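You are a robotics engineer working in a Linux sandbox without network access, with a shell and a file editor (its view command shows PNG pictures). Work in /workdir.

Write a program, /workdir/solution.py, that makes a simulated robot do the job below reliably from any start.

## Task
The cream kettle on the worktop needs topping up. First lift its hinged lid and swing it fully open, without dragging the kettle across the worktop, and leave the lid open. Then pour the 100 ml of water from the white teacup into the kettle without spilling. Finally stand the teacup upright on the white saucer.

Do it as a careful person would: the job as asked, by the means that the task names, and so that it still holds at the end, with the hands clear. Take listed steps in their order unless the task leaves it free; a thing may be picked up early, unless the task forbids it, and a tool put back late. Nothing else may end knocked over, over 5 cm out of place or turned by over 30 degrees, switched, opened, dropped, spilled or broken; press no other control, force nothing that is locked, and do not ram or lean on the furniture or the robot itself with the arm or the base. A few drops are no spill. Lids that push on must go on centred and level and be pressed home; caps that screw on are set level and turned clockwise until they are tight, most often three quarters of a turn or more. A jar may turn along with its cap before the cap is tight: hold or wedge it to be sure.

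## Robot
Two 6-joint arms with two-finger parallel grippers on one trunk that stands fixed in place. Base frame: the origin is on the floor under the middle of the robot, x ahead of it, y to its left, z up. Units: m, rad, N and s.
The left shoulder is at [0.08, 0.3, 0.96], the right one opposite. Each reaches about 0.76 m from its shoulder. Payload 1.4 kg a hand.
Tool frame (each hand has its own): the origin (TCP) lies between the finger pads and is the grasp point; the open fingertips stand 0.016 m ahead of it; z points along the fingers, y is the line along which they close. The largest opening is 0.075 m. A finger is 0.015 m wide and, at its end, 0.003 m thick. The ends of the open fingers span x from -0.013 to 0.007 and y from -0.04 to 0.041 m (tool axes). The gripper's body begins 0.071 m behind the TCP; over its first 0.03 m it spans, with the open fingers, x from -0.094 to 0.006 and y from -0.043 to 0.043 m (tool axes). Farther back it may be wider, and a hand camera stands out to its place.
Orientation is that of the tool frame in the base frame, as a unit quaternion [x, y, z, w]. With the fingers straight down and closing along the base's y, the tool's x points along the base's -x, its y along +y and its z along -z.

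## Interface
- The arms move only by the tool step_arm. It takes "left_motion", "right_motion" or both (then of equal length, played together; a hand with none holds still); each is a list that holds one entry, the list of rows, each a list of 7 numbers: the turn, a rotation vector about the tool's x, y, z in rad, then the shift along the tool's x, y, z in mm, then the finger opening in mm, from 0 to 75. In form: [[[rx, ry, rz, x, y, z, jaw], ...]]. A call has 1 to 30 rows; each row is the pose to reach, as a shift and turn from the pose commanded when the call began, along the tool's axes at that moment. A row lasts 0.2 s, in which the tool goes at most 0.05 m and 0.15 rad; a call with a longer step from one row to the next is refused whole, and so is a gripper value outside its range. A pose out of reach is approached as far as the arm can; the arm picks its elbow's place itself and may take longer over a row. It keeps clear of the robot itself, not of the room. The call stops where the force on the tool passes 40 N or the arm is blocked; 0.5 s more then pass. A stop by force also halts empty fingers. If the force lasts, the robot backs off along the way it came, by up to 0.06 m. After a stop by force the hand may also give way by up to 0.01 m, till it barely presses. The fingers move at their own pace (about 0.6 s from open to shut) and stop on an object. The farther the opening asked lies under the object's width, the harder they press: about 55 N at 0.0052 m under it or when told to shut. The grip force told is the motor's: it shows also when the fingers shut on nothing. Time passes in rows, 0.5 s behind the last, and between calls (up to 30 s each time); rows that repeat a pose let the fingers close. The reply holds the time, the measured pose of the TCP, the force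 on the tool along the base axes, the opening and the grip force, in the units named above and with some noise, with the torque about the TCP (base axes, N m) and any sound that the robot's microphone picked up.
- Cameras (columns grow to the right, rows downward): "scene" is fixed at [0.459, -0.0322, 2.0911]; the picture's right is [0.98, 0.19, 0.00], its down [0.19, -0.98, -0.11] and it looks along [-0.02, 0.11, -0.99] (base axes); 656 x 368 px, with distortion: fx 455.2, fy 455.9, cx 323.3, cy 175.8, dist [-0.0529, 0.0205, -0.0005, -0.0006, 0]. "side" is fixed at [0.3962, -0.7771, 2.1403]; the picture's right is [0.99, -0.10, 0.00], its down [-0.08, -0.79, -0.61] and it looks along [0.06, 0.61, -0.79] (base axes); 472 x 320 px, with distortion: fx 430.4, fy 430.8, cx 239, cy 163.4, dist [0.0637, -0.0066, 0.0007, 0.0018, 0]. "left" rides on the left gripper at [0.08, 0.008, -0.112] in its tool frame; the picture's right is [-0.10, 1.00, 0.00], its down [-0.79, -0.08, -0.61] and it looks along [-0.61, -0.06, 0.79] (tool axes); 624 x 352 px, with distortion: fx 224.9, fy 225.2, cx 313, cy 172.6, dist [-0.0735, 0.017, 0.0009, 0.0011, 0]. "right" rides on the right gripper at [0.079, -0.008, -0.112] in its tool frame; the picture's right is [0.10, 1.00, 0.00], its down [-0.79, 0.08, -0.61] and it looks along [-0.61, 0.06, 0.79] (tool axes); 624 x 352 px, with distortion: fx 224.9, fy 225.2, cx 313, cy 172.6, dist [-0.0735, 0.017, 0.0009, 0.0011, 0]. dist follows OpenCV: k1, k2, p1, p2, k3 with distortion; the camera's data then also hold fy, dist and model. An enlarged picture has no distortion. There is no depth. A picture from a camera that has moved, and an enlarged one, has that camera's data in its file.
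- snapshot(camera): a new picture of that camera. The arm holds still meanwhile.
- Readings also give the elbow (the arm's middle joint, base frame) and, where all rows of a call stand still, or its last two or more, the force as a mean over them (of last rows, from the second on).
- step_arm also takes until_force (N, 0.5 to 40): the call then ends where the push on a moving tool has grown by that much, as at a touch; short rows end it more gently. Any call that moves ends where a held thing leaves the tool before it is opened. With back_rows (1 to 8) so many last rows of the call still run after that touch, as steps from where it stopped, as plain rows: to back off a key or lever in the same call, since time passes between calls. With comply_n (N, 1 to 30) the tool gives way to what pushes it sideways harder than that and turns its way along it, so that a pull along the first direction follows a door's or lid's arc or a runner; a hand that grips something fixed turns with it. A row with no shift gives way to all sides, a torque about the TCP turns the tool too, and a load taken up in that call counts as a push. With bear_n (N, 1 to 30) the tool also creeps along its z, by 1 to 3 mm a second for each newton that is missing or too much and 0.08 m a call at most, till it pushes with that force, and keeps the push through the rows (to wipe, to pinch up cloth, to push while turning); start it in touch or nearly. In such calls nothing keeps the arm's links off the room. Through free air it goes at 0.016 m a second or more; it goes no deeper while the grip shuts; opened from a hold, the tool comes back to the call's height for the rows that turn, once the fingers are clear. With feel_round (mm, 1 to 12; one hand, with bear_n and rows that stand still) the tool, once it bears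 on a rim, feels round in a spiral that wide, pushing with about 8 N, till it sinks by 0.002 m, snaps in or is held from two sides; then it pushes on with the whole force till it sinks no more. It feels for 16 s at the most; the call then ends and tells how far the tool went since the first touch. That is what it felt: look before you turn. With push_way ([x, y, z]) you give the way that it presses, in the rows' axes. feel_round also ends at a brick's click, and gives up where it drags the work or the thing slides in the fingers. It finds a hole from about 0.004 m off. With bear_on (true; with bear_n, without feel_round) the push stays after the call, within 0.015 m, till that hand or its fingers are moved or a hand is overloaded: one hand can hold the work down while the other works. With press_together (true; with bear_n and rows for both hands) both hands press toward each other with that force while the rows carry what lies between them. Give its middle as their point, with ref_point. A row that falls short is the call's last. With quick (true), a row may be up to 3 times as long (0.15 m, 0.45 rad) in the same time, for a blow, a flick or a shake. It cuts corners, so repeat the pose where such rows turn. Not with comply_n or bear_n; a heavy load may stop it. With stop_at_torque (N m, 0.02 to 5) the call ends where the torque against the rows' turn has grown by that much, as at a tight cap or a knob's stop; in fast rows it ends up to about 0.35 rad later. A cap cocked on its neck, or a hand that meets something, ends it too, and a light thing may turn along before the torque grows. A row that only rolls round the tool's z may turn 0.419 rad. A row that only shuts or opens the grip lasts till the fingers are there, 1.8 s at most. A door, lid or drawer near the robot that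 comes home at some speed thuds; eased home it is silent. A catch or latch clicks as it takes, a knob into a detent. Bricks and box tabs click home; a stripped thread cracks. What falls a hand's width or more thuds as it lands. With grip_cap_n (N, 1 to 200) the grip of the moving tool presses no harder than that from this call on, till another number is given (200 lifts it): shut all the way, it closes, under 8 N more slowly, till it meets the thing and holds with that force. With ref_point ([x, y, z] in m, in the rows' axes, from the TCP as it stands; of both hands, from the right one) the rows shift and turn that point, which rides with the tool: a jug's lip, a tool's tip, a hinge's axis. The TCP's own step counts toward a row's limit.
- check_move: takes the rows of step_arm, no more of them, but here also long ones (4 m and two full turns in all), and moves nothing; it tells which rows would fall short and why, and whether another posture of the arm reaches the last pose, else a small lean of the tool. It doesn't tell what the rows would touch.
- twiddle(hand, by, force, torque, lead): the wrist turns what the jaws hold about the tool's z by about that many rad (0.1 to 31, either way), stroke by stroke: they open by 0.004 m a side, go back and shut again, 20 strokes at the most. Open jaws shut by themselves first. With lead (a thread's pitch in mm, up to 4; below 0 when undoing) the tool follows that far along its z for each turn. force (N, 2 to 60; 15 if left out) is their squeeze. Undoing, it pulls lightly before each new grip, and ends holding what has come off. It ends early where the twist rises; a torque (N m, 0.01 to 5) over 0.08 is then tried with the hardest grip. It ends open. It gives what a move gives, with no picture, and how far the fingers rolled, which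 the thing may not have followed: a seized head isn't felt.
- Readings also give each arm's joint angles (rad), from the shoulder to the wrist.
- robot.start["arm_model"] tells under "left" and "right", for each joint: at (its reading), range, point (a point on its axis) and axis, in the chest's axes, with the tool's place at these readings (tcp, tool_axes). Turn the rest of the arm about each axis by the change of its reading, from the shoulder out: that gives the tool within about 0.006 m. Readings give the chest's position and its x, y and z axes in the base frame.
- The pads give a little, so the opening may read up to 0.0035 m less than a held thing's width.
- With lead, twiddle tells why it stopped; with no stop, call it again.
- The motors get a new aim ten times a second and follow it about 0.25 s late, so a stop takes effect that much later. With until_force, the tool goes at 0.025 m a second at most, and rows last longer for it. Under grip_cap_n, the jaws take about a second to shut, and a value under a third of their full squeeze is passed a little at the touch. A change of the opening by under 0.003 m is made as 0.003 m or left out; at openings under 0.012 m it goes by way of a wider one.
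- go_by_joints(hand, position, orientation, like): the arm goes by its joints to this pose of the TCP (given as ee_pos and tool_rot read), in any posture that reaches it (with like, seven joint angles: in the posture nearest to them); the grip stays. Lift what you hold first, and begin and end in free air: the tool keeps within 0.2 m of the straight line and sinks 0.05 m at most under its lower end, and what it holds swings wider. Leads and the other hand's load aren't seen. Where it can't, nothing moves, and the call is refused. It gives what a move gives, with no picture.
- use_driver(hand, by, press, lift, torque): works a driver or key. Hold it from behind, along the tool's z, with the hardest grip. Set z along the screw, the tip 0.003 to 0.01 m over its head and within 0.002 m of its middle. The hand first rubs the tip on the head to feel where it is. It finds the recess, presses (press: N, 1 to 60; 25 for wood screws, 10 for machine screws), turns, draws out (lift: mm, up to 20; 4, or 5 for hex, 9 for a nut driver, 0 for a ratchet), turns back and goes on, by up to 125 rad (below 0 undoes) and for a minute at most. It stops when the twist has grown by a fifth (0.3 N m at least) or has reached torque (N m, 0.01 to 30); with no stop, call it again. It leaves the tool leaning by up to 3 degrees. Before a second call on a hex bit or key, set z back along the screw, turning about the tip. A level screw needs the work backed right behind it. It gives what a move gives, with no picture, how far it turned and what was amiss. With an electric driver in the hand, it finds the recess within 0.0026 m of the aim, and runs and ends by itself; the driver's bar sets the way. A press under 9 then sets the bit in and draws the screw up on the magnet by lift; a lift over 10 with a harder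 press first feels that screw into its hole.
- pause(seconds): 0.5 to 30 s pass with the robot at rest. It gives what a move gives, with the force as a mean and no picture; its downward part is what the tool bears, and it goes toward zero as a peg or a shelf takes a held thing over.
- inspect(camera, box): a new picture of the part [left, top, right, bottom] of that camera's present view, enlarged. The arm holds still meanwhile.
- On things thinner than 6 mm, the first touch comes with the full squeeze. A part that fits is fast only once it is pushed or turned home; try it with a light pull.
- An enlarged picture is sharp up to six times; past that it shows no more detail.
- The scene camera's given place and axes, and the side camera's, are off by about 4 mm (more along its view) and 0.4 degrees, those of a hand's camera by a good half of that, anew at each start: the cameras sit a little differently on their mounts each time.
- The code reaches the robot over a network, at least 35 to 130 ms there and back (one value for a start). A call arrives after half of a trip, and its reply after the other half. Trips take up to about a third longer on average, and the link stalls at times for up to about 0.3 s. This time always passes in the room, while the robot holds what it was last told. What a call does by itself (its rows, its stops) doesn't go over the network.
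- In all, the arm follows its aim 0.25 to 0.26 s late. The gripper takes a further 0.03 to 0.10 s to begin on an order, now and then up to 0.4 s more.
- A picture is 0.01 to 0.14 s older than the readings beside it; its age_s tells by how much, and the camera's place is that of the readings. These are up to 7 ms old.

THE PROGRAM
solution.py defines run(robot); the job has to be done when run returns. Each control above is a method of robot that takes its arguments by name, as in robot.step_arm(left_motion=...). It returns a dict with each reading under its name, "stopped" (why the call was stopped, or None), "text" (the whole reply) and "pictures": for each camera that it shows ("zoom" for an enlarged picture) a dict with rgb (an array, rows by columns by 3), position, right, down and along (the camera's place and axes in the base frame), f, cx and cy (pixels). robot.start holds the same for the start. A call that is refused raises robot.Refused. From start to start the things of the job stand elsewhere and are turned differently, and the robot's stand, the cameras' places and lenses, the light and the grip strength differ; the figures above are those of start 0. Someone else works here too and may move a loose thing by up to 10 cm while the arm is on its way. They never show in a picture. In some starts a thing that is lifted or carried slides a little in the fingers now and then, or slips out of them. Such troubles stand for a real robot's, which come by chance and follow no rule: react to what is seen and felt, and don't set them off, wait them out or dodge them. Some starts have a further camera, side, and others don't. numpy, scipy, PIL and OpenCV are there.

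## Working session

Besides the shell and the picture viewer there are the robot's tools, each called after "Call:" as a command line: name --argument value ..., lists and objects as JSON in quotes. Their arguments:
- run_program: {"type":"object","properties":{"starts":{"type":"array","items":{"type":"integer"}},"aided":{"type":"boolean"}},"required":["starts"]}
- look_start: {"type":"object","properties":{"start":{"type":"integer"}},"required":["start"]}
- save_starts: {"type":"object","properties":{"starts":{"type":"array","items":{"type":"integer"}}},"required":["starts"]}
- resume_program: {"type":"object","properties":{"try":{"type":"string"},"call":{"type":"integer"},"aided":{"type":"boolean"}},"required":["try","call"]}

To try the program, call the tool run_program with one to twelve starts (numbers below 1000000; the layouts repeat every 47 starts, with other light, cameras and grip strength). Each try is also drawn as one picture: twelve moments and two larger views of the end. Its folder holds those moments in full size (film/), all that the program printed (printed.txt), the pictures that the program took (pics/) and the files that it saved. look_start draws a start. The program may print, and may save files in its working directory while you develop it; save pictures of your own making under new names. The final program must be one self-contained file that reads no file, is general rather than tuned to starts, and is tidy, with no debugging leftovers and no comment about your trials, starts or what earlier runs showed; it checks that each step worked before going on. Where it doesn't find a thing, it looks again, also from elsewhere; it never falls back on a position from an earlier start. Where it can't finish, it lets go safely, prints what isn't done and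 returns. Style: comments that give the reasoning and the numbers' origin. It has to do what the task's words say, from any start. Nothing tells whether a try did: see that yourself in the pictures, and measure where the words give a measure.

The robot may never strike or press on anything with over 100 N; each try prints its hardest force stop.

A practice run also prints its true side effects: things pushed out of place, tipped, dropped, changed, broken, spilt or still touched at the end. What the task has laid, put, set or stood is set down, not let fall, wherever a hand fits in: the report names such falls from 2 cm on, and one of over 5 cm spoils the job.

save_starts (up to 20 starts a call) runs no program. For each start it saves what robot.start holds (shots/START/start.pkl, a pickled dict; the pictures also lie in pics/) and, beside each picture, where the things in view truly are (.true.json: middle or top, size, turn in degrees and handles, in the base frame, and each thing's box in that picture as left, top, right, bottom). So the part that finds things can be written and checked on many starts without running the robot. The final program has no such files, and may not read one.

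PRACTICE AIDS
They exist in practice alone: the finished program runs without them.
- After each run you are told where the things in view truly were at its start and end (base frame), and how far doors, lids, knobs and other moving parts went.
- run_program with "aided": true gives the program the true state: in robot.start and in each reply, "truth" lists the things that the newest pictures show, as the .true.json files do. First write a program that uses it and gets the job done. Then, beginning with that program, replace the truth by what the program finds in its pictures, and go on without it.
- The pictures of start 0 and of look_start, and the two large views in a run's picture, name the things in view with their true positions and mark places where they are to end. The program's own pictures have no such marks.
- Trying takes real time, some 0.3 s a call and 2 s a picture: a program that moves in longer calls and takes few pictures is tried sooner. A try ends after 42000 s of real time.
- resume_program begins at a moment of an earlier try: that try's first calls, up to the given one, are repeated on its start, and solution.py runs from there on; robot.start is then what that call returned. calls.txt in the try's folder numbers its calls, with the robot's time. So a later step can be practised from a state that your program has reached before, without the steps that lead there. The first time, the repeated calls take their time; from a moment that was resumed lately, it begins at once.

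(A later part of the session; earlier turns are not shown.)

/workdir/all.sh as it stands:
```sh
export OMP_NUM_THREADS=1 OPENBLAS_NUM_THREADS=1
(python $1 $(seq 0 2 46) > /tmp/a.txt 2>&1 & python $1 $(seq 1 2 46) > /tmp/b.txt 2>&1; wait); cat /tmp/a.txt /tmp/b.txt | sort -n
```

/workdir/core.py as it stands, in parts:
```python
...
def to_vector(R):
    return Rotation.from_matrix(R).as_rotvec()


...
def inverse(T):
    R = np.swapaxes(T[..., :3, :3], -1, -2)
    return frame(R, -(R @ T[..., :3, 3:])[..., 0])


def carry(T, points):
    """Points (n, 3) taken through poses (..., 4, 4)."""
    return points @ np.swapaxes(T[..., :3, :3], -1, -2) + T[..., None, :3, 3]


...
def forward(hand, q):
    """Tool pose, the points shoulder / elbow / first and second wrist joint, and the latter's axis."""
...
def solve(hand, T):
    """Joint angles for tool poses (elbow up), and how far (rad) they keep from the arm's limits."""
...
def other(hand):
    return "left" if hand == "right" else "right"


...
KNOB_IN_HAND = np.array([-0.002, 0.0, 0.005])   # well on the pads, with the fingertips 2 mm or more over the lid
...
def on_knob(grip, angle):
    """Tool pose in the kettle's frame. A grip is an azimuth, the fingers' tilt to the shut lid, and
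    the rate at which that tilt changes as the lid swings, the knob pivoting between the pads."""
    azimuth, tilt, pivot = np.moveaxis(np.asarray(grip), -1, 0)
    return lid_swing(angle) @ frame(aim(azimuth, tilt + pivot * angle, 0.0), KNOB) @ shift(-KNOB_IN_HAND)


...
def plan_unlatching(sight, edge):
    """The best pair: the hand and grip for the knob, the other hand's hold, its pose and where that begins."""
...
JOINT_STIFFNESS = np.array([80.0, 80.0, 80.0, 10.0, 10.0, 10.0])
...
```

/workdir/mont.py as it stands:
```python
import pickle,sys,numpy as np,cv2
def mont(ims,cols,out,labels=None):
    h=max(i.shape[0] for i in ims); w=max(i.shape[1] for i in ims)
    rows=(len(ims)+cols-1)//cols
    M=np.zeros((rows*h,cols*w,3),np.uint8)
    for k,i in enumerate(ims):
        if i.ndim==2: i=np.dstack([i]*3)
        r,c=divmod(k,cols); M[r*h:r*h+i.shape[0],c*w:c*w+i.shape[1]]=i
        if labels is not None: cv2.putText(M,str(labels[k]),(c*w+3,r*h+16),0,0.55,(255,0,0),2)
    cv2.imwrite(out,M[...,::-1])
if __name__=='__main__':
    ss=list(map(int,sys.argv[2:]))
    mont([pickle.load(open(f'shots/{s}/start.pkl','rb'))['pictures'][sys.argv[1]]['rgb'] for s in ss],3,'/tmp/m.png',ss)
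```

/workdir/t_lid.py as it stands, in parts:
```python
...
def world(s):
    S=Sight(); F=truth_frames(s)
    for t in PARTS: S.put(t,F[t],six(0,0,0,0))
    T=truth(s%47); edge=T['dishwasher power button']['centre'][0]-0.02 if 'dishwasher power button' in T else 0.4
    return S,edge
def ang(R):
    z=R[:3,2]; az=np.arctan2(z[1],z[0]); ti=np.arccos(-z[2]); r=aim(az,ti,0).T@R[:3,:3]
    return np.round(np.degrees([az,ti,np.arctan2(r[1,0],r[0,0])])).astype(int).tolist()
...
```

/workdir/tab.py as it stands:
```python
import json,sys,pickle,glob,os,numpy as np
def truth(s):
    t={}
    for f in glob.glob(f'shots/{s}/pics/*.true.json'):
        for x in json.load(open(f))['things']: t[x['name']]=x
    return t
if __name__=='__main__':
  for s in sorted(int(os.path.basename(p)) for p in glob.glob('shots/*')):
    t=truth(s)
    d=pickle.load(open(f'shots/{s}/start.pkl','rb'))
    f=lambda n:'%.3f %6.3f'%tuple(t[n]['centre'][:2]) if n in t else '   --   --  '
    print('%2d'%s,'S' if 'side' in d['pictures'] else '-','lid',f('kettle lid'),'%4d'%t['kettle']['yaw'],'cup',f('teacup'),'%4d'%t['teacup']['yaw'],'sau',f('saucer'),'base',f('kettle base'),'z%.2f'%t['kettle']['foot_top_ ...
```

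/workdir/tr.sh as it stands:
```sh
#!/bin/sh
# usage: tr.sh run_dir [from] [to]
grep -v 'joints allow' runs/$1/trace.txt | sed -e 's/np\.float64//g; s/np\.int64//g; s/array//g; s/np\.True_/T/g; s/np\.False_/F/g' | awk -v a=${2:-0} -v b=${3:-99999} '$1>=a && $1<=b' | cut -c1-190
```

Call:
run_program --starts '[2,18,28,3,4,5,6,8]' --aided true

```text
start 2: the program ran to its end; ended at 429 s after 256 calls; force stops 0; side effects: none; picture: runs/047_start2/film.png
truly, at the start (base frame, m): kettle lid middle [0.466, -0.158, 1.109], turned to -0.0 degrees (shut 0.0, open 82.0); teacup middle [0.549, 0.112, 0.941], turned -33.0 degrees; kettle middle [0.438, -0.152, 1.008], turned 169.0 degrees; saucer middle [0.48, -0.365, 0.92], turned -80.0 degrees; dishwasher power button middle [0.35, 0.17, 0.771], slid to -0.0 (shut 0.0, open 0.002); dishwasher program dial middle [0.341, 0.11, 0.777], turned to 0.0 degrees (shut 0.0, open 240.0); kettle switch middle [0.433, -0.053, 0.932], turned to -0.0 degrees (shut 0.0, open 14.0); dishwasher start button middle [0.35, -0.17, 0.771], slid to -0.0 (shut 0.0, open 0.002); top right waiters' station drawer middle [0.576, -0.472, 0.788], slid to 0.0 (shut 0.0, open 0.475)
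truly, at the end (base frame, m): kettle lid middle [0.412, -0.136, 1.166], turned to 82.0 degrees (shut 0.0, open 82.0); teacup middle [0.477, -0.373, 0.947], turned -137.0 degrees; kettle middle [0.433, -0.139, 1.008], turned 172.0 degrees; saucer middle [0.48, -0.365, 0.92], turned -80.0 degrees; coffee machine pod lever middle [0.635, -0.7, 1.145], turned to -0.0 degrees (shut 0.0, open 95.0)
truly, parts that move: kettle lid turns from 0 (shut) to 82 (open) degrees: -0 at the start, -0 to 82 on the way, 82 at the end; dishwasher power button slides from 0 (shut) to 2 (open) mm: -0 at the start, -0 to -0 on the way, -0 at the end; dishwasher program dial turns from 0 (shut) to 240 (open) degrees: 0 at the start, 0 to 0 on the way, 0 at the end; kettle switch turns from 0 (shut) to 14 (open) degrees: -0 at the start, -0 to -0 on the way, 0 at the end; dishwasher start button slides from 0 (shut) to 2 (open) mm: -0 at the start, -0 to -0 on the way, -0 at the end; top right waiters' station drawer slides from 0 (shut) to 475 (open) mm: 0 at the start, 0 to 0 on the way, 0 at the end; coffee machine pod lever turns from 0 (shut) to 95 (open) degrees: -0 at the start, -0 to -0 on the way, -0 at the end; washing-up liquid's pump slides from 0 (shut) to 15 (open) mm: -0 at the start, -0 to -0 on the way, -0 at the end
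Setback: the lid didn't stay open
Done: the lid is open, the water is in the kettle and the cup stands on the saucer.

start 18: the program ran to its end; ended at 356 s after 201 calls; force stops 0; side effects: none; picture: runs/047_start18/film.png
truly, at the start (base frame, m): kettle lid middle [0.654, 0.07, 1.109], turned to -0.0 degrees (shut 0.0, open 82.0); teacup middle [0.508, 0.451, 0.941], turned 157.0 degrees; kettle middle [0.629, 0.083, 1.008], turned 153.0 degrees; saucer middle [0.489, -0.242, 0.92], turned -145.0 degrees; dishwasher power button middle [0.4, 0.27, 0.771], slid to -0.0 (shut 0.0, open 0.002); dishwasher program dial middle [0.391, 0.21, 0.777], turned to 0.0 degrees (shut 0.0, open 240.0); dishwasher start button middle [0.4, -0.07, 0.771], slid to -0.0 (shut 0.0, open 0.002); top right waiters' station drawer middle [0.626, -0.372, 0.788], slid to 0.0 (shut 0.0, open 0.475); kettle switch middle [0.651, 0.18, 0.932], turned to -0.0 degrees (shut 0.0, open 14.0); second right waiters' station drawer middle [0.626, -0.372, 0.642], slid to 0.0 (shut 0.0, open 0.475); kettle base middle [0.728, -0.226, 0.921], turned -90.0 degrees
truly, at the end (base frame, m): kettle lid middle [0.61, 0.094, 1.166], turned to 82.0 degrees (shut 0.0, open 82.0); teacup middle [0.465, 0.288, 0.941], turned -144.0 degrees; kettle middle [0.629, 0.084, 1.008], turned 153.0 degrees; saucer middle [0.489, -0.242, 0.92], turned -145.0 degrees; coffee machine pod lever middle [0.685, -0.6, 1.145], turned to -0.0 degrees (shut 0.0, open 95.0); milk jug middle [0.598, -0.794, 0.96], turned -120.0 degrees
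truly, parts that move: kettle lid turns from 0 (shut) to 82 (open) degrees: -0 at the start, -0 to 82 on the way, 82 at the end; dishwasher power button slides from 0 (shut) to 2 (open) mm: -0 at the start, -0 to -0 on the way, -0 at the end; dishwasher program dial turns from 0 (shut) to 240 (open) degrees: 0 at the start, 0 to 0 on the way, 0 at the end; dishwasher start button slides from 0 (shut) to 2 (open) mm: -0 at the start, -0 to -0 on the way, -0 at the end; top right waiters' station drawer slides from 0 (shut) to 475 (open) mm: 0 at the start, 0 to 0 on the way, 0 at the end; kettle switch turns from 0 (shut) to 14 (open) degrees: -0 at the start, -0 to -0 on the way, 0 at the end; second right waiters' station drawer slides from 0 (shut) to 475 (open) mm: 0 at the start, 0 to 0 on the way, 0 at the end; coffee machine pod lever turns from 0 (shut) to 95 (open) degrees: -0 at the start, -0 to -0 on the way, -0 at the end
Setback: the cup isn't turned as it was
Setback: the cup isn't turned as it was
Setback: the cup isn't turned as it was
Setback: the cup isn't turned as it was
Setback: the cup isn't turned as it was
Setback: the cup isn't turned as it was
Not done: pouring the water, standing the cup on the saucer, leaving the lid open

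start 28: the program ran to its end; ended at 429 s after 257 calls; force stops 0; side effects: none; picture: runs/047_start28/film.png
truly, at the start (base frame, m): kettle lid middle [0.589, -0.014, 1.109], turned to -0.0 degrees (shut 0.0, open 82.0); teacup middle [0.431, 0.178, 0.941], turned 38.0 degrees; kettle middle [0.617, -0.016, 1.008], turned -3.0 degrees; saucer middle [0.474, -0.337, 0.92], turned 146.0 degrees; dishwasher power button middle [0.4, 0.22, 0.771], slid to -0.0 (shut 0.0, open 0.002); dishwasher program dial middle [0.391, 0.16, 0.777], turned to 0.0 degrees (shut 0.0, open 240.0); dishwasher start button middle [0.4, -0.12, 0.771], slid to -0.0 (shut 0.0, open 0.002); top right waiters' station drawer middle [0.626, -0.422, 0.788], slid to 0.0 (shut 0.0, open 0.475); kettle switch middle [0.637, -0.113, 0.932], turned to -0.0 degrees (shut 0.0, open 14.0); second right waiters' station drawer middle [0.626, -0.422, 0.642], slid to 0.0 (shut 0.0, open 0.475); kettle base middle [0.728, -0.335, 0.921], turned -90.0 degrees
truly, at the end (base frame, m): kettle lid middle [0.639, -0.018, 1.166], turned to 81.9 degrees (shut 0.0, open 82.0); teacup middle [0.466, -0.342, 0.947], turned -135.0 degrees; kettle middle [0.617, -0.017, 1.008], turned -4.0 degrees; saucer middle [0.474, -0.337, 0.92], turned 146.0 degrees; coffee machine pod lever middle [0.685, -0.65, 1.145], turned to -0.0 degrees (shut 0.0, open 95.0)
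truly, parts that move: kettle lid turns from 0 (shut) to 82 (open) degrees: -0 at the start, -0 to 81.9 on the way, 81.9 at the end; dishwasher power button slides from 0 (shut) to 2 (open) mm: -0 at the start, -0 to -0 on the way, -0 at the end; dishwasher program dial turns from 0 (shut) to 240 (open) degrees: 0 at the start, 0 to 0 on the way, 0 at the end; dishwasher start button slides from 0 (shut) to 2 (open) mm: -0 at the start, -0 to -0 on the way, -0 at the end; top right waiters' station drawer slides from 0 (shut) to 475 (open) mm: 0 at the start, 0 to 0 on the way, 0 at the end; kettle switch turns from 0 (shut) to 14 (open) degrees: -0 at the start, -0 to -0 on the way, 0 at the end; second right waiters' station drawer slides from 0 (shut) to 475 (open) mm: 0 at the start, 0 to 0 on the way, 0 at the end; coffee machine pod lever turns from 0 (shut) to 95 (open) degrees: -0 at the start, -0 to -0 on the way, -0 at the end
Done: the lid is open, the water is in the kettle and the cup stands on the saucer.

start 3: the program ran to its end; ended at 360 s after 229 calls; force stops 0; side effects: none; picture: runs/047_start3/film.png
truly, at the start (base frame, m): kettle lid middle [0.636, 0.041, 1.109], turned to -0.0 degrees (shut 0.0, open 82.0); teacup middle [0.569, 0.352, 0.941], turned -61.0 degrees; kettle middle [0.652, 0.064, 1.008], turned 57.0 degrees; saucer middle [0.421, -0.272, 0.92], turned -61.0 degrees; dishwasher power button middle [0.35, 0.27, 0.771], slid to -0.0 (shut 0.0, open 0.002); dishwasher program dial middle [0.341, 0.21, 0.777], turned to 0.0 degrees (shut 0.0, open 240.0); top right waiters' station drawer middle [0.576, -0.372, 0.788], slid to 0.0 (shut 0.0, open 0.475); coffee machine pod lever middle [0.635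, -0.6, 1.145], turned to -0.0 degrees (shut 0.0, open 95.0)
truly, at the end (base frame, m): kettle lid middle [0.662, 0.082, 1.166], turned to 82.0 degrees (shut 0.0, open 82.0); teacup middle [0.412, -0.258, 0.947], turned 121.0 degrees; kettle middle [0.651, 0.064, 1.008], turned 57.0 degrees; saucer middle [0.421, -0.272, 0.92], turned -61.0 degrees; coffee machine pod lever middle [0.635, -0.6, 1.145], turned to -0.0 degrees (shut 0.0, open 95.0)
truly, parts that move: kettle lid turns from 0 (shut) to 82 (open) degrees: -0 at the start, -0 to 82 on the way, 82 at the end; dishwasher power button slides from 0 (shut) to 2 (open) mm: -0 at the start, -0 to -0 on the way, -0 at the end; dishwasher program dial turns from 0 (shut) to 240 (open) degrees: 0 at the start, 0 to 0 on the way, 0 at the end; top right waiters' station drawer slides from 0 (shut) to 475 (open) mm: 0 at the start, 0 to 0 on the way, 0 at the end; coffee machine pod lever turns from 0 (shut) to 95 (open) degrees: -0 at the start, -0 to -0 on the way, -0 at the end; kettle switch turns from 0 (shut) to 14 (open) degrees: -0 at the start, -0 to -0 on the way, 0 at the end; washing-up liquid's pump slides from 0 (shut) to 15 (open) mm: -0 at the start, -0 to -0 on the way, -0 at the end; dishwasher start button slides from 0 (shut) to 2 (open) mm: -0 at the start, -0 to -0 on the way, -0 at the end
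Done: the lid is open, the water is in the kettle and the cup stands on the saucer.

start 4: the program ran to its end; ended at 283 s after 177 calls; force stops 0; side effects: none; picture: runs/047_start4/film.png
truly, at the start (base frame, m): kettle lid middle [0.679, 0.041, 1.109], turned to -0.0 degrees (shut 0.0, open 82.0); teacup middle [0.412, 0.223, 0.941], turned -120.0 degrees; kettle middle [0.68, 0.013, 1.008], turned -87.0 degrees; saucer middle [0.455, -0.349, 0.92], turned -180.0 degrees; dishwasher power button middle [0.35, 0.17, 0.771], slid to -0.0 (shut 0.0, open 0.002); dishwasher program dial middle [0.341, 0.11, 0.777], turned to 0.0 degrees (shut 0.0, open 240.0); dishwasher start button middle [0.35, -0.17, 0.771], slid to -0.0 (shut 0.0, open 0.002); top right waiters' station drawer middle [0.576, -0.472, 0.788], slid to 0.0 (shut 0.0, open 0.475); kettle switch middle [0.584, -0.016, 0.932], turned to -0.0 degrees (shut 0.0, open 14.0)
truly, at the end (base frame, m): kettle lid middle [0.684, -0.008, 1.166], turned to 82.0 degrees (shut 0.0, open 82.0); teacup middle [0.447, -0.356, 0.947], turned -150.0 degrees; kettle middle [0.682, 0.013, 1.008], turned -87.0 degrees; saucer middle [0.455, -0.349, 0.92], turned -180.0 degrees; coffee machine pod lever middle [0.635, -0.7, 1.145], turned to -0.0 degrees (shut 0.0, open 95.0)
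truly, parts that move: kettle lid turns from 0 (shut) to 82 (open) degrees: -0 at the start, -0 to 82 on the way, 82 at the end; dishwasher power button slides from 0 (shut) to 2 (open) mm: -0 at the start, -0 to -0 on the way, -0 at the end; dishwasher program dial turns from 0 (shut) to 240 (open) degrees: 0 at the start, 0 to 0 on the way, 0 at the end; dishwasher start button slides from 0 (shut) to 2 (open) mm: -0 at the start, -0 to -0 on the way, -0 at the end; top right waiters' station drawer slides from 0 (shut) to 475 (open) mm: 0 at the start, 0 to 0 on the way, 0 at the end; kettle switch turns from 0 (shut) to 14 (open) degrees: -0 at the start, -0 to -0 on the way, 0 at the end; coffee machine pod lever turns from 0 (shut) to 95 (open) degrees: -0 at the start, -0 to -0 on the way, -0 at the end; washing-up liquid's pump slides from 0 (shut) to 15 (open) mm: -0 at the start, -0 to -0 on the way, -0 at the end
Done: the lid is open, the water is in the kettle and the cup stands on the saucer.

start 5: the program ran to its end; ended at 421 s after 249 calls; force stops 0; side effects: none; picture: runs/047_start5/film.png
truly, at the start (base frame, m): kettle lid middle [0.653, -0.025, 1.109], turned to -0.0 degrees (shut 0.0, open 82.0); teacup middle [0.578, 0.228, 0.941], turned -63.0 degrees; kettle middle [0.636, -0.047, 1.008], turned -127.0 degrees; saucer middle [0.463, -0.332, 0.92], turned 32.0 degrees; dishwasher start button middle [0.4, -0.17, 0.771], slid to -0.0 (shut 0.0, open 0.002); dishwasher power button middle [0.4, 0.17, 0.771], slid to -0.0 (shut 0.0, open 0.002); dishwasher program dial middle [0.391, 0.11, 0.777], turned to 0.0 degrees (shut 0.0, open 240.0); kettle base middle [0.676, -0.352, 0.921], turned -90.0 degrees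; top right waiters' station drawer middle [0.626, -0.472, 0.788], slid to 0.0 (shut 0.0, open 0.475); kettle switch middle [0.545, -0.007, 0.932], turned to -0.0 degrees (shut 0.0, open 14.0); second right waiters' station drawer middle [0.626, -0.472, 0.642], slid to 0.0 (shut 0.0, open 0.475)
truly, at the end (base frame, m): kettle lid middle [0.634, -0.077, 1.166], turned to 81.9 degrees (shut 0.0, open 82.0); teacup middle [0.455, -0.325, 0.947], turned 132.0 degrees; kettle middle [0.647, -0.059, 1.008], turned -127.0 degrees; saucer middle [0.463, -0.332, 0.92], turned 32.0 degrees
truly, parts that move: kettle lid turns from 0 (shut) to 82 (open) degrees: -0 at the start, -0 to 82 on the way, 81.9 at the end; dishwasher start button slides from 0 (shut) to 2 (open) mm: -0 at the start, -0 to -0 on the way, -0 at the end; dishwasher power button slides from 0 (shut) to 2 (open) mm: -0 at the start, -0 to -0 on the way, -0 at the end; dishwasher program dial turns from 0 (shut) to 240 (open) degrees: 0 at the start, 0 to 0 on the way, 0 at the end; top right waiters' station drawer slides from 0 (shut) to 475 (open) mm: 0 at the start, 0 to 0 on the way, 0 at the end; kettle switch turns from 0 (shut) to 14 (open) degrees: -0 at the start, -0 to -0 on the way, 0 at the end; second right waiters' station drawer slides from 0 (shut) to 475 (open) mm: 0 at the start, 0 to 0 on the way, 0 at the end; washing-up liquid's pump slides from 0 (shut) to 15 (open) mm: -0 at the start, -0 to -0 on the way, -0 at the end
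Setback: the arm stopped (stopped in row 13 (right hand): the held thing left the tool; the commanded pose is now the measured one)
Done: the lid is open, the water is in the kettle and the cup stands on the saucer.

start 6: the program ran to its end; ended at 52 s after 48 calls; force stops 0; side effects: none; picture: runs/047_start6/film.png
truly, at the start (base frame, m): kettle lid middle [0.719, -0.042, 1.109], turned to -0.0 degrees (shut 0.0, open 82.0); teacup middle [0.572, 0.178, 0.941], turned 72.0 degrees; kettle middle [0.693, -0.032, 1.008], turned 159.0 degrees; saucer middle [0.457, -0.17, 0.92], turned -2.0 degrees; dishwasher program dial middle [0.391, 0.16, 0.777], turned to 0.0 degrees (shut 0.0, open 240.0); dishwasher start button middle [0.4, -0.12, 0.771], slid to -0.0 (shut 0.0, open 0.002); top right waiters' station drawer middle [0.626, -0.422, 0.788], slid to 0.0 (shut 0.0, open 0.475); second right waiters' station drawer middle [0.626, -0.422, 0.642], slid to 0.0 (shut 0.0, open 0.475); kettle base middle [0.728, -0.271, 0.921], turned -90.0 degrees
truly, at the end (base frame, m): kettle lid middle [0.719, -0.042, 1.109], turned to -0.0 degrees (shut 0.0, open 82.0); teacup middle [0.572, 0.178, 0.941], turned 72.0 degrees; kettle middle [0.693, -0.032, 1.008], turned 159.0 degrees; saucer middle [0.457, -0.17, 0.92], turned -2.0 degrees; coffee machine pod lever middle [0.685, -0.65, 1.145], turned to -0.0 degrees (shut 0.0, open 95.0)
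truly, parts that move: kettle lid turns from 0 (shut) to 82 (open) degrees: -0 at the start, -0 to -0 on the way, -0 at the end; dishwasher program dial turns from 0 (shut) to 240 (open) degrees: 0 at the start, 0 to 0 on the way, 0 at the end; dishwasher start button slides from 0 (shut) to 2 (open) mm: -0 at the start, -0 to -0 on the way, -0 at the end; top right waiters' station drawer slides from 0 (shut) to 475 (open) mm: 0 at the start, 0 to 0 on the way, 0 at the end; second right waiters' station drawer slides from 0 (shut) to 475 (open) mm: 0 at the start, 0 to 0 on the way, 0 at the end; coffee machine pod lever turns from 0 (shut) to 95 (open) degrees: -0 at the start, -0 to -0 on the way, -0 at the end; kettle switch turns from 0 (shut) to 14 (open) degrees: -0 at the start, -0 to -0 on the way, -0 at the end
Setback: the arms can't both get to the kettle where it stands
Setback: the arms can't both get to the kettle where it stands
Setback: the arms can't both get to the kettle where it stands
Setback: the arms can't both get to the kettle where it stands
Setback: the arms can't both get to the kettle where it stands
Setback: the arms can't both get to the kettle where it stands
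Not done: opening the lid, pouring the water, standing the cup on the saucer, leaving the lid open

start 8: the program ran to its end; ended at 523 s after 328 calls; force stops 0; side effects: none; picture: runs/047_start8/film.png
truly, at the start (base frame, m): kettle lid middle [0.645, -0.107, 1.109], turned to -0.0 degrees (shut 0.0, open 82.0); teacup middle [0.465, 0.251, 0.941], turned 29.0 degrees; kettle middle [0.652, -0.135, 1.008], turned -76.0 degrees; saucer middle [0.426, -0.386, 0.92], turned 72.0 degrees; dishwasher start button middle [0.35, -0.27, 0.771], slid to -0.0 (shut 0.0, open 0.002); dishwasher power button middle [0.35, 0.07, 0.771], slid to -0.0 (shut 0.0, open 0.002); dishwasher program dial middle [0.341, 0.01, 0.777], turned to 0.0 degrees (shut 0.0, open 240.0); top right waiters' station drawer middle [0.576, -0.572, 0.788], slid to 0.0 (shut 0.0, open 0.475); kettle switch middle [0.563, -0.181, 0.932], turned to -0.0 degrees (shut 0.0, open 14.0)
truly, at the end (base frame, m): kettle lid middle [0.67, -0.149, 1.166], turned to 81.8 degrees (shut 0.0, open 82.0); teacup middle [0.421, -0.388, 0.947], turned -173.0 degrees; kettle middle [0.662, -0.129, 1.008], turned -68.0 degrees; saucer middle [0.426, -0.386, 0.92], turned 72.0 degrees
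truly, parts that move: kettle lid turns from 0 (shut) to 82 (open) degrees: -0 at the start, -0 to 82 on the way, 81.8 at the end; dishwasher start button slides from 0 (shut) to 2 (open) mm: -0 at the start, -0 to -0 on the way, -0 at the end; dishwasher power button slides from 0 (shut) to 2 (open) mm: -0 at the start, -0 to -0 on the way, -0 at the end; dishwasher program dial turns from 0 (shut) to 240 (open) degrees: 0 at the start, 0 to 0 on the way, 0 at the end; top right waiters' station drawer slides from 0 (shut) to 475 (open) mm: 0 at the start, 0 to 0 on the way, 0 at the end; kettle switch turns from 0 (shut) to 14 (open) degrees: -0 at the start, -0 to -0 on the way, 0 at the end; washing-up liquid's pump slides from 0 (shut) to 15 (open) mm: -0 at the start, -0 to -0 on the way, -0 at the end; tap spout turns from 0 (shut) to 60 (open) degrees: 0 at the start, 0 to 0 on the way, 0 at the end
Setback: the lid's catch still holds
Setback: the arm stopped (stopped in row 13 (right hand): the held thing left the tool; the commanded pose is now the measured one)
Done: the lid is open, the water is in the kettle and the cup stands on the saucer.
```

```bash
cd /workdir; for s in 2 5 8; do echo == $s; ./tr.sh 047_start$s | grep -v ' fit ' | awk '/ open_lid/{f=1} /  pour/{f=0} f' | grep -E "plan|knob|swing|RAISED|= (True|False)|push|= [0-9]" | cut -c1-160 | head -50; done
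```

```text
== 2
 26    = False
 26    plan ('left', ([98., 87.,  0.]), 'spout', ([-0.235, -0.875, -0.423]))
 59    knob w23 a0.1 [-15  -5 220] [-64  14 204] roll -0 TRUE lid -0.0 piv [0.408, -0.146, 1.109] tilt 0 yaw 169.0
 61     knob w23 a1.4 [-17  -6 222] [-64  14 204] roll 2 TRUE lid 0.1 piv [0.409, -0.146, 1.109] tilt 0 yaw 169.0
 63     knob w23 a4.8 [-16  -5 227] [-64  15 204] roll 6 TRUE lid 4.7 piv [0.41, -0.144, 1.109] tilt 0 yaw 168.0
 72   plan ('left', ([112.508,  80.006,  -0.   ]), '82', None)
 86   knob w22 a4.5 [-12  -5 226] [136 429 213] roll 3 TRUE lid 2.9 piv [0.41, -0.145, 1.109] tilt 0 yaw 168.0
 86   swing left
 87    = 16.4
 88   knob w22 a16.4 [ -7  -5 241] [136 429 213] roll 15 TRUE lid 15.9 piv [0.41, -0.145, 1.109] tilt 0 yaw 168.0
 88   swing left
 91    = 85.5
 92   knob w22 a85.5 [ 73  -5 272] [136 429 213] roll 66 TRUE lid 82.0 piv [0.402, -0.143, 1.109] tilt 2 yaw 169.0
101    = False
101   RAISED Setback("the lid didn't stay open")
105    = False
105   plan ('left', ([112.508,  80.006,  -0.   ]), '82', None)
122   knob w23 a-0.2 [-14  -4 220] [140 430 213] roll 2 TRUE lid 2.9 piv [0.408, -0.144, 1.109] tilt 0 yaw 169.0
122   swing left
123    = 15.3
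124   knob w23 a15.3 [ -6  -4 238] [140 430 213] roll 16 TRUE lid 18.8 piv [0.408, -0.144, 1.109] tilt 0 yaw 169.0
124   swing left
126    = 83.4
127   knob w23 a83.4 [ 71  -9 272] [140 430 213] roll 66 TRUE lid 82.0 piv [0.399, -0.135, 1.109] tilt 1 yaw 173.0
138    = True
256    = True
== 5
 28    = False
 28    plan ('right', ([128.,  87.,   0.]), 'spout', ([ 0.   ,  0.993, -0.122]))
 57    knob w23 a2.0 [-10  -2 221] [-69 -13 201] roll 1 TRUE lid -0.0 piv [0.618, -0.071, 1.109] tilt 0 yaw -128.0
 59     knob w23 a3.6 [-10  -2 224] [-70 -13 201] roll 1 TRUE lid 0.1 piv [0.618, -0.071, 1.109] tilt 0 yaw -128.0
 61     knob w23 a3.3 [-11  -5 224] [-69 -12 201] roll 1 TRUE lid 0.1 piv [0.618, -0.071, 1.109] tilt 0 yaw -128.0
 63     knob w23 a3.3 [-10  -2 223] [-69 -12 201] roll 2 TRUE lid 0.1 piv [0.618, -0.071, 1.109] tilt 0 yaw -128.0
 65     knob w23 a3.2 [-10  -1 223] [-69 -11 201] roll 2 TRUE lid 0.1 piv [0.618, -0.071, 1.109] tilt 0 yaw -128.0
 67     knob w23 a3.3 [-11  -2 223] [-70 -12 201] roll 3 TRUE lid 0.1 piv [0.618, -0.071, 1.109] tilt 0 yaw -128.0
 69     knob w23 a3.6 [-10  -2 224] [-69 -11 201] roll 3 TRUE lid 0.1 piv [0.618, -0.071, 1.109] tilt 0 yaw -128.0
 71     knob w23 a3.7 [-10  -2 224] [-69 -11 201] roll 4 TRUE lid 0.1 piv [0.618, -0.071, 1.109] tilt 0 yaw -128.0
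 73     knob w23 a3.2 [-11  -2 223] [-70 -11 200] roll 4 TRUE lid 0.0 piv [0.618, -0.071, 1.109] tilt 0 yaw -128.0
 75     knob w23 a3.6 [-11  -1 224] [-70 -11 200] roll 5 TRUE lid 0.0 piv [0.619, -0.071, 1.109] tilt 0 yaw -128.0
 77     knob w23 a4.6 [-10  -1 225] [-70 -11 200] roll 6 TRUE lid 0.0 piv [0.619, -0.071, 1.109] tilt 0 yaw -128.0
 78     RAISED Setback('the arm stopped (stopped in row 13 (right hand): the held thing left the tool; the commanded pose is now the measured one)')
 78    RAISED Setback('the arm stopped (stopped in row 13 (right hand): the held thing left the tool; the commanded pose is now the measured one)')
 78   RAISED Setback('the arm stopped (stopped in row 13 (right hand): the held thing left the tool; the commanded pose is now the measured one)')
 89    = False
 89   plan ('left', ([90.007, 87.006, -0.   ]), '82', None)
105   knob w23 a2.3 [-11  -4 221] [654 -28 200] roll 1 TRUE lid 2.9 piv [0.623, -0.08, 1.109] tilt 0 yaw -127.0
105   swing left
106    = 17.5
107   knob w23 a17.5 [ -3  -4 239] [654 -28 200] roll 15 TRUE lid 16.8 piv [0.624, -0.08, 1.109] tilt 0 yaw -128.0
107   swing left
108    = 85.1
109   knob w23 a85.1 [ 72   0 276] [654 -28 200] roll 81 TRUE lid 82.0 piv [0.629, -0.083, 1.109] tilt 0 yaw -127.0
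117    = True
249    = True
== 8
 26    = False
 26    plan ('right', ([90., 80.,  0.]), 'spout', ([ 0.959,  0.257, -0.122]))
 60    knob w23 a0.7 [-12  -5 220] [-80  -3 202] roll -0 TRUE lid -0.0 piv [0.659, -0.164, 1.109] tilt 0 yaw -76.0
 62     knob w23 a1.9 [-13  -5 222] [-81  -4 202] roll 1 TRUE lid 0.1 piv [0.659, -0.163, 1.109] tilt 0 yaw -76.0
 64     knob w23 a1.8 [-13  -5 222] [-81  -4 202] roll 2 TRUE lid 0.1 piv [0.659, -0.163, 1.109] tilt 0 yaw -76.0
 66     knob w22 a1.4 [-15  -5 222] [-81  -4 201] roll 3 TRUE lid 0.1 piv [0.659, -0.163, 1.109] tilt 0 yaw -76.0
 68     knob w22 a3.1 [-13  -5 223] [-81  -4 201] roll 5 TRUE lid 0.1 piv [0.659, -0.163, 1.109] tilt 0 yaw -76.0
 70     knob w22 a2.9 [-14  -4 224] [-82  -4 203] roll 7 TRUE lid 0.1 piv [0.66, -0.163, 1.109] tilt 0 yaw -76.0
 72     knob w22 a2.7 [-15  -4 224] [-82  -5 201] roll 9 TRUE lid 0.0 piv [0.66, -0.161, 1.109] tilt 0 yaw -75.0
 74     knob w22 a2.7 [-13  -4 223] [-82  -6 201] roll 11 TRUE lid 0.0 piv [0.661, -0.161, 1.109] tilt 0 yaw -75.0
 76     knob w22 a2.8 [-15  -4 224] [-82  -5 201] roll 12 TRUE lid 0.0 piv [0.661, -0.161, 1.109] tilt 0 yaw -75.0
 78     knob w22 a2.5 [-15  -4 223] [-82  -5 202] roll 12 TRUE lid 0.0 piv [0.661, -0.161, 1.109] tilt 0 yaw -75.0
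 80     knob w22 a2.5 [-15  -4 223] [-82  -5 202] roll 13 TRUE lid 0.0 piv [0.662, -0.161, 1.109] tilt 0 yaw -74.0
 82     knob w22 a3.0 [-13  -3 223] [-82  -5 201] roll 13 TRUE lid 0.0 piv [0.662, -0.161, 1.109] tilt 0 yaw -74.0
 84     knob w22 a2.2 [-15  -4 223] [-82  -5 203] roll 13 TRUE lid 0.0 piv [0.662, -0.161, 1.109] tilt 0 yaw -74.0
 86     knob w22 a2.5 [-16  -4 224] [-84  -4 201] roll 13 TRUE lid 0.0 piv [0.662, -0.161, 1.109] tilt 0 yaw -74.0
 96   plan ('right', ([120.009,  80.006,  -0.   ]), '82', None)
112   knob w22 a1.7 [-11  -4 222] [-727 -230  206] roll -0 TRUE lid 0.0 piv [0.661, -0.16, 1.109] tilt 0 yaw -74.0
112   swing right
113    = 4.3
114   knob w22 a4.3 [ -5  -3 223] [-727 -230  206] roll 16 TRUE lid 0.1 piv [0.662, -0.16, 1.109] tilt 0 yaw -74.0
114   RAISED Setback("the lid's catch still holds")
121    = False
121    plan ('right', ([90., 80.,  0.]), 'spout', ([ 0.959,  0.257, -0.122]))
148    knob w23 a1.1 [-14  -4 221] [-80  -3 201] roll -0 TRUE lid -0.0 piv [0.662, -0.16, 1.109] tilt 0 yaw -74.0
150     knob w23 a3.0 [-13  -3 223] [-80  -3 200] roll 1 TRUE lid 0.1 piv [0.662, -0.16, 1.109] tilt 0 yaw -74.0
152     knob w23 a2.2 [-14  -3 223] [-80  -3 201] roll 2 TRUE lid 0.1 piv [0.662, -0.16, 1.109] tilt 0 yaw -74.0
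154     knob w23 a3.4 [-13  -3 224] [-80  -2 200] roll 3 TRUE lid 0.1 piv [0.662, -0.16, 1.109] tilt 0 yaw -74.0
156     knob w22 a3.3 [-11  -3 223] [-79  -2 201] roll 5 TRUE lid 0.1 piv [0.662, -0.161, 1.109] tilt 0 yaw -74.0
158     knob w22 a2.6 [-14  -3 223] [-79  -2 200] roll 6 TRUE lid 0.1 piv [0.663, -0.161, 1.109] tilt 0 yaw -74.0
160     knob w22 a2.9 [-13  -2 223] [-79  -2 201] roll 8 TRUE lid 0.1 piv [0.663, -0.161, 1.109] tilt 0 yaw -74.0
162     knob w22 a3.8 [-13  -2 224] [-79  -1 201] roll 10 TRUE lid 0.1 piv [0.663, -0.161, 1.109] tilt 0 yaw -74.0
164     knob w22 a4.4 [-13  -2 225] [-79  -1 200] roll 13 TRUE lid 0.0 piv [0.664, -0.161, 1.109] tilt 0 yaw -74.0
166     knob w22 a3.8 [-13  -2 224] [-80  -1 201] roll 13 TRUE lid 0.0 piv [0.664, -0.161, 1.109] tilt 0 yaw -74.0
168     knob w22 a3.9 [-13  -2 225] [-78  -2 201] roll 13 TRUE lid 0.0 piv [0.664, -0.161, 1.109] tilt 0 yaw -74.0
169     RAISED Setback('the arm stopped (stopped in row 13 (right hand): the held thing left the tool; the commanded pose is now the measured one)')
169    RAISED Setback('the arm stopped (stopped in row 13 (right hand): the held thing left the tool; the commanded pose is now the measured one)')
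169   RAISED Setback('the arm stopped (stopped in row 13 (right hand): the held thing left the tool; the commanded pose is now the measured one)')
179    = False
179   plan ('right', ([120.009,  80.006,  -0.   ]), '82', None)
197   knob w22 a1.2 [-10  -3 221] [-746 -168  208] roll 1 TRUE lid 2.9 piv [0.671, -0.159, 1.109] tilt 0 yaw -70.0
197   swing right
198    = 16.4
199   knob w22 a16.4 [ -2  -3 238] [-746 -168  207] roll 14 TRUE lid 17.1 piv [0.671, -0.159, 1.109] tilt 0 yaw -70.0
199   swing right
200    = 84.3
201   knob w22 a84.3 [ 71   0 268] [-746 -169  208] roll 61 TRUE lid 82.0 piv [0.673, -0.157, 1.109] tilt 0 yaw -68.0
209    = True
328    = True
```

```bash
cd /workdir && ./tr.sh 047_start18 | awk '/  pour/{f=1} f' | grep -E "marks|RAISED|take_cup|put_cup|= " | cut -c1-150 | head -50
```

```text
108    = [0.654 0.073 0.91 ] 153
110    = [ 0.487 -0.241  0.91 ] 0
112    marks 43 scene now 27 best 27 at 0 other -3
112    marks 44 side now 55 best 55 at 0 other -0
112    = [0.516 0.448 0.91 ] 157
112   take_cup
115     marks 45 left now 29 best 29 at 358 other 6
117     marks 46 left now 59 best 59 at 0 other 3
120     marks 47 left now 62 best 62 at 0 other 2
122     marks 48 left now 38 best 38 at 0 other 2
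123     = [0.8 0.1 0.6]
130    = (((5.115136702006826), 'left', 0, (0), F), 0.011, ([-0.004,  0.   , -0.   ,  0.003,  0.013,  0.021]))
130   put_cup
146    = [0.476 0.301 0.91 ] -143
148    = [0.654 0.073 0.91 ] 153
150    = [ 0.487 -0.242  0.91 ] 0
152    marks 58 scene now 26 best 26 at 358 other 2
152    marks 59 side now 16 best 19 at 16 other 4
152    = [0.474 0.298 0.91 ] -144
152   take_cup
155     marks 60 right now 0 best 34 at 64 other 28
155     RAISED Setback("the cup isn't turned as it was")
155    RAISED Setback("the cup isn't turned as it was")
155   RAISED Setback("the cup isn't turned as it was")
158    = [0.655 0.073 0.91 ] 153
160    = [ 0.488 -0.241  0.91 ] 1
162    marks 65 scene now -6 best 28 at 294 other 1
162    marks 66 side now -2 best 18 at 296 other -0
162    = [0.473 0.298 0.91 ] -144
162   take_cup
164     marks 67 right now 0 best 33 at 64 other 29
164     RAISED Setback("the cup isn't turned as it was")
164    RAISED Setback("the cup isn't turned as it was")
164   RAISED Setback("the cup isn't turned as it was")
167    = [0.655 0.073 0.91 ] 153
169    = [ 0.488 -0.241  0.91 ] 1
171    marks 72 scene now -6 best 24 at 296 other -2
171    marks 73 side now -6 best 23 at 312 other 2
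171    = [0.473 0.298 0.91 ] -144
171   take_cup
173     marks 74 right now 0 best 28 at 64 other 22
173     RAISED Setback("the cup isn't turned as it was")
173    RAISED Setback("the cup isn't turned as it was")
173   RAISED Setback("the cup isn't turned as it was")
176    = [0.655 0.074 0.91 ] 153
178    = [ 0.488 -0.241  0.91 ] 1
180    marks 79 scene now -8 best 24 at 296 other -1
180    marks 80 side now -4 best 27 at 312 other 0
180    = [0.473 0.298 0.91 ] -144
180   take_cup
```

```bash
cd /workdir && for d in runs/04[2-7]_start*; do r=$(basename $d); [ -f $d/trace.txt ] && echo $r $(./tr.sh $r | awk '/work_catch/{f=1;n=0;next} f&&/knob/{n++;l=$0;next} f&&!/fit/{f=0; split(l,a,"TRUE"); print n" pulls:"substr(a[2],1,10)";"}') $(./tr.sh $r | grep -m1 "plan" | cut -c12-90); done
cat > t_str.py <<'E'
from lib import *
from tab import truth
import sys
np.set_printoptions(precision=2,suppress=True,linewidth=170)
E
cat t_lid.py t_dry.py
```

```text
042_start15 ('left', ([98., 80., 0.]), 'handle', ([-0.966, 0. , -0.259]))
042_start2 ('left', ([98., 87., 0.]), 'spout', ([-0.235, -0.875, -0.423]))
042_start33 ('right', ([90., 80., 0.]), 'spout', ([ 0.892, -0.37 , -0.259]))
042_start7
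043_start15
044_start15
045_start15
046_start18 ('right', ([83., 87., 0.]), 'spout', ([ 0.917, -0.38 , -0.122]))
046_start2 ('left', ([98., 87., 0.]), 'spout', ([-0.235, -0.875, -0.423]))
046_start28 10 pulls: lid 2.9 p; ('right', ([75., 80., 0.]), 'spout', ([ 0.86 , -0.496, -0.122]))
046_start44 2 pulls: lid 6.9 p; ('left', ([98., 80., 0.]), 'handle', ([-0.966, 0. , -0.259]))
046_start7 2 pulls: lid 7.4 p; ('left', ([98., 80., 0.]), 'handle', ([-0.966, 0. , -0.259]))
047_start18 1 pulls: lid 5.0 p; ('right', ([248., 87., 0.]), 'handle', ([-0.966, 0. , -0.259]))
047_start2 2 pulls: lid 4.7 p; ('left', ([98., 87., 0.]), 'spout', ([-0.235, -0.875, -0.423]))
047_start28 8 pulls: lid 6.4 p; ('right', ([75., 80., 0.]), 'spout', ([ 0.86 , -0.496, -0.122]))
047_start3 1 pulls: lid 3.5 p; ('left', ([270., 80., 0.]), 'spout', ([ 0.984, -0.13 , -0.122]))
047_start4 1 pulls: lid 4.1 p; ('right', ([105., 87., 0.]), 'spout', ([ 0.604, 0.787, -0.122]))
047_start5 10 pulls: lid 0.0 p; ('right', ([128., 87., 0.]), 'spout', ([ 0. , 0.993, -0.122]))
047_start6 None
047_start8 13 pulls: lid 0.0 p; 10 pulls: lid 0.0 p; ('right', ([90., 80., 0.]), 'spout', ([ 0.959, 0.257, -0.122]))
from lib import *
from tab import truth
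import time,sys
def world(s):
    S=Sight(); F=truth_frames(s)
    for t in PARTS: S.put(t,F[t],six(0,0,0,0))
    T=truth(s%47); edge=T['dishwasher power button']['centre'][0]-0.02 if 'dishwasher power button' in T else 0.4
    return S,edge
def ang(R):
    z=R[:3,2]; az=np.arctan2(z[1],z[0]); ti=np.arccos(-z[2]); r=aim(az,ti,0).T@R[:3,:3]
    return np.round(np.degrees([az,ti,np.arctan2(r[1,0],r[0,0])])).astype(int).tolist()
if __name__=='__main__':
  for s in [int(a) for a in sys.argv[1:]] or range(47):
    S,edge=world(s); K=S.pose('kettle'); t=time.time(); p=plan_unlatching(S,edge); w=plan_swing(S,edge)
    print('%2d'%s,np.round(K[:2,3],2),'%4.0f'%np.degrees(np.arctan2(K[1,0],K[0,0])),'%.1fs'%(time.time()-t),end=' ')
    print('NONE' if p is None else (p[0][0],np.round(p[1][:2]*57.3).astype(int).tolist(),p[2].name,ang(p[3]),round(float(p[3][0,3]),3)),end=' | ')
    print('NONE' if w is None else (w[0][0],np.round(w[1]*[57.3,57.3,100]).astype(int).tolist(),round(np.degrees(w[2])),'' if w[3] is None else np.round(w[3]*[57.3,57.3,57.3,1e3,1e3]).astype(int).tolist()))
"""Dry run of the whole job with perfect tracking and no pictures."""
from t_lid import *
import traceback
class Stub:
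    class Refused(Exception): pass
    start={'pictures':{}}
    def pause(s,seconds): return {}
class Dry(Job):
    def __init__(s,n,moved=None):
        super().__init__(Stub()); S,edge=world(n); s.sight=S; s.true_edge=edge; s.log=[]; s.q={h:PARK[h].copy() for h in SIDE}; s.rows=0; s.low=9; s.jawfor=0.023; s.fixed_cameras=['x']
        if moved: moved(S,edge)
        S.front_edge=lambda p:edge; s.edge=edge
    def joints(s,h): return s.q[h]
    def width(s,h): return s.jaw[h] or s.jawfor
    def snapshot(s,c): return None
    def find(s,*a,**k): pass
    def watch(s,h,thing,needed=True):
        if not needed: return
        s.views.append(thing)
    views=[]
    def watch_held(s,*a,**k): pass
    def lean(s,*a): pass
    def work_catch(s,h,g,hold): s.log.append('U%s%d/%d-%s'%(h[0],*np.round(g[:2]*57.3),hold.name[0]))
    def lid_is_open(s): return s.sight.lid>deg(79)
    def push_lid(s,*a): s.log.append('push'); super().push_lid(*a)
    def take_cup(s,plan):
        if plan.picks: _,h,k,p,f=plan.picks[0]; s.jawfor=0.01; s.log.append('%s%d%s'%(h[0],k,'P'*bool(f)))
        super().take_cup(plan)
    def send(s,moves,**o):
        for h,(poses,origin) in moves.items():
            if np.allclose(origin,np.eye(4)): continue
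            d,a=gap(np.r_[[origin],poses[:-1]],poses); assert len(poses)<=30 and d.max()<0.05 and a.max()<0.15,(len(poses),d.max(),a.max())
            q,sp=solve(h,poses); s.q[h]=q[-1]; s.rows+=len(poses)+4
            if sp.min()<-0.02: s.log.append('[lim %.2f]'%sp.min())
def dry(n,moved=None):
    t=time.time(); j=Dry(n,moved)
    for step in (j.survey,j.open_lid,j.pour,j.serve):
        try: step()
        except Setback as e: j.log.append('FAIL %s: %s'%(step.__name__,e)); break
        except Exception: j.log.append('CRASH '+traceback.format_exc()[-400:]); break
    print('%2d'%n,'%3.0fs cpu %3.0fs'%(j.rows*0.2,time.time()-t),*j.log,flush=True)
if __name__=='__main__':
    for n in [int(a) for a in sys.argv[1:]]: dry(n)
```

```bash
cd /workdir && cat > t_str.py <<'E'
from t_lid import *
def leadq(hand,q,force,at,torque=(0,0,0)):
    tool, nudged = forward(hand, q)[0], forward(hand, q + 1e-6 * np.eye(6))[0]
    slopes = np.c_[nudged[:, :3, 3] - tool[:3, 3], to_vector(nudged[:, :3, :3] @ tool[:3, :3].T)] / 1e-6
    l=slopes @ np.r_[force, torque + np.cross(tool[:3, :3] @ at, force)] / JOINT_STIFFNESS
    return l,(l@slopes)[:3]*1000
if __name__=='__main__':
  for s in [int(a) for a in sys.argv[1:]]:
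    S,edge=world(s); K=S.pose('kettle'); p=plan_unlatching(S,edge)
    o='%2d %s %4.0f '%(s,np.round(K[:2,3],2),np.degrees(np.arctan2(K[1,0],K[0,0])))
    if p is None: print(o,'NONE'); continue
    h,g,hold,pose,_=p; q=solve(h,K@on_knob(g,0))[0]; l,c=leadq(h,q,Z,KNOB_IN_HAND)
    T=K@pose; q2=solve(other(h),T)[0]; l2,c2=leadq(other(h),q2,K[:3,:3]@hold.force,carry(inverse(pose),hold.through[None])[0])
    print(o,h[0],np.round(g[:2]*57.3).astype(int),'pull %.0f j%d %.1f'%(.44/np.abs(l).max(),np.abs(l).argmax(),c[2]),hold.name,ang(pose),'press %.0f j%d'%(.44/np.abs(l2).max(),np.abs(l2).argmax()),flush=True)
E
sh all.sh t_str.py
```

```text
 0 [0.6  0.14]  -71  r [98 87] pull 19 j3 14.0 spout [22, 75, 0] press 24 j3
 1 [0.59 0.01]   11  l [278  80] pull 27 j3 8.8 spout [7, 83, 0] press 18 j3
 2 [ 0.47 -0.16]  169  l [105  80] pull 25 j3 9.7 spout [-105, 65, 70] press 37 j4
 3 [0.64 0.04]   57  l [270  80] pull 19 j3 12.7 spout [-8, 83, 0] press 19 j3
 4 [0.68 0.04]  -87  r [105  87] pull 19 j3 14.3 spout [53, 83, 0] press 17 j3
 5 [ 0.65 -0.02] -127  r [128  87] pull 20 j3 12.4 spout [90, 83, -70] press 18 j3
 6 [ 0.72 -0.04]  159  r [225  87] pull 18 j3 14.7 handle [180, 75, 0] press 14 j3
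 7 [0.64 0.08] -155  l [98 80] pull 25 j3 9.7 handle [180, 75, 0] press 15 j3
 8 [ 0.64 -0.11]  -76  r [90 80] pull 19 j3 12.6 spout [15, 83, 0] press 20 j3
 9 [0.62 0.  ]   45  l [270  80] pull 20 j3 12.3 spout [-8, 83, 0] press 18 j3
10 [ 0.56 -0.08]  147  r [270  80] pull 24 j3 9.2 handle [180, 75, 0] press 14 j3
11 [0.55 0.03]  -29  r [90 80] pull 21 j3 10.6 spout [7, 75, 0] press 19 j3
12 [ 0.67 -0.04]  176  r [240  87] pull 22 j3 11.4 handle [180, 75, 0] press 17 j3
13 [0.55 0.14]  127  l [255  80] pull 27 j3 7.9 spout [-60, 83, 0] press 19 j3
14 [0.66 0.08]  134  r [263  87] pull 18 j3 14.6 handle [180, 75, 0] press 18 j3
15 [0.57 0.01] -169  l [98 80] pull 27 j3 8.7 handle [180, 75, 0] press 17 j3
16 [ 0.61 -0.03] -159  l [105  80] pull 21 j3 11.8 handle [180, 75, 0] press 15 j3
17 [0.61 0.03]   45  l [270  80] pull 20 j3 11.8 spout [-8, 83, 0] press 17 j3
18 [0.65 0.07]  153  r [248  87] pull 18 j3 14.3 handle [180, 75, 0] press 15 j3
19 [ 0.74 -0.15]  160  NONE
20 [0.67 0.06]   98  l [255  80] pull 20 j3 12.8 spout [-53, 83, 0] press 18 j3
21 [0.73 0.09]  113  NONE
22 [0.6  0.02]  129  l [240  80] pull 24 j3 9.9 spout [-67, 83, 0] press 21 j3
23 [ 0.68 -0.01]   80  l [263  87] pull 18 j3 14.2 spout [-30, 83, 0] press 20 j3
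24 [ 0.6  -0.06]  117  l [248  87] pull 24 j3 10.4 spout [-53, 83, 0] press 25 j3
25 [ 0.58 -0.06] -164  l [98 80] pull 23 j3 10.5 handle [180, 75, 0] press 15 j3
26 [0.55 0.03]   21  l [270  80] pull 26 j3 8.3 spout [-8, 83, 0] press 19 j3
27 [ 0.63 -0.01]   29  l [278  80] pull 21 j3 11.6 spout [7, 83, 0] press 18 j3
28 [ 0.59 -0.01]   -3  r [75 87] pull 26 j3 8.7 spout [15, 83, -35] press 23 j3
29 [0.67 0.07]   15  l [285  87] pull 24 j3 10.1 spout [-22, 83, 35] press 21 j3
30 [0.61 0.04] -131  r [128  87] pull 23 j3 10.9 spout [75, 83, 0] press 20 j3
31 [0.65 0.11] -180  l [113  87] pull 30 j3 8.4 handle [-173, 75, 27] press 18 j3
32 [0.66 0.05] -180  l [120  87] pull 24 j3 10.7 handle [180, 75, 0] press 19 j3
33 [0.54 0.  ]  -21  r [90 80] pull 24 j3 8.9 spout [15, 83, 0] press 21 j3
34 [0.68 0.05]   27  l [285  87] pull 21 j3 12.2 spout [-22, 83, 35] press 18 j3
35 [ 0.59 -0.08] -176  l [105  87] pull 23 j3 10.8 handle [180, 75, 0] press 16 j3
36 [0.64 0.04]  -59  r [90 80] pull 19 j3 13.5 spout [-8, 83, 0] press 27 j3
37 [ 0.7 -0.1] -171  r [218  87] pull 21 j3 12.1 handle [128, 75, -79] press 16 j3
38 [ 0.52 -0.12] -171  l [98 80] pull 23 j3 10.7 handle [180, 75, 0] press 15 j3
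39 [0.71 0.07] -123  l [90 87] pull 19 j3 13.8 handle [172, 75, -27] press 16 j3
40 [0.7  0.02] -165  l [135  87] pull 18 j3 14.6 handle [180, 75, 0] press 14 j3
41 [0.57 0.05]   -2  r [83 87] pull 27 j3 8.7 spout [-22, 83, 0] press 17 j3
42 [ 0.62 -0.03]   45  l [270  80] pull 19 j3 12.6 spout [-8, 83, 0] press 18 j3
43 [0.59 0.01]  120  l [248  80] pull 25 j3 9.7 spout [-53, 83, 0] press 23 j3
44 [ 0.65 -0.01] -134  l [98 80] pull 19 j3 13.2 handle [180, 75, 0] press 16 j3
45 [0.66 0.02] -100  r [105  87] pull 20 j3 12.8 spout [53, 83, 0] press 19 j3
46 [0.67 0.04]   53  l [270  80] pull 19 j3 12.9 spout [-8, 83, 0] press 18 j3
```

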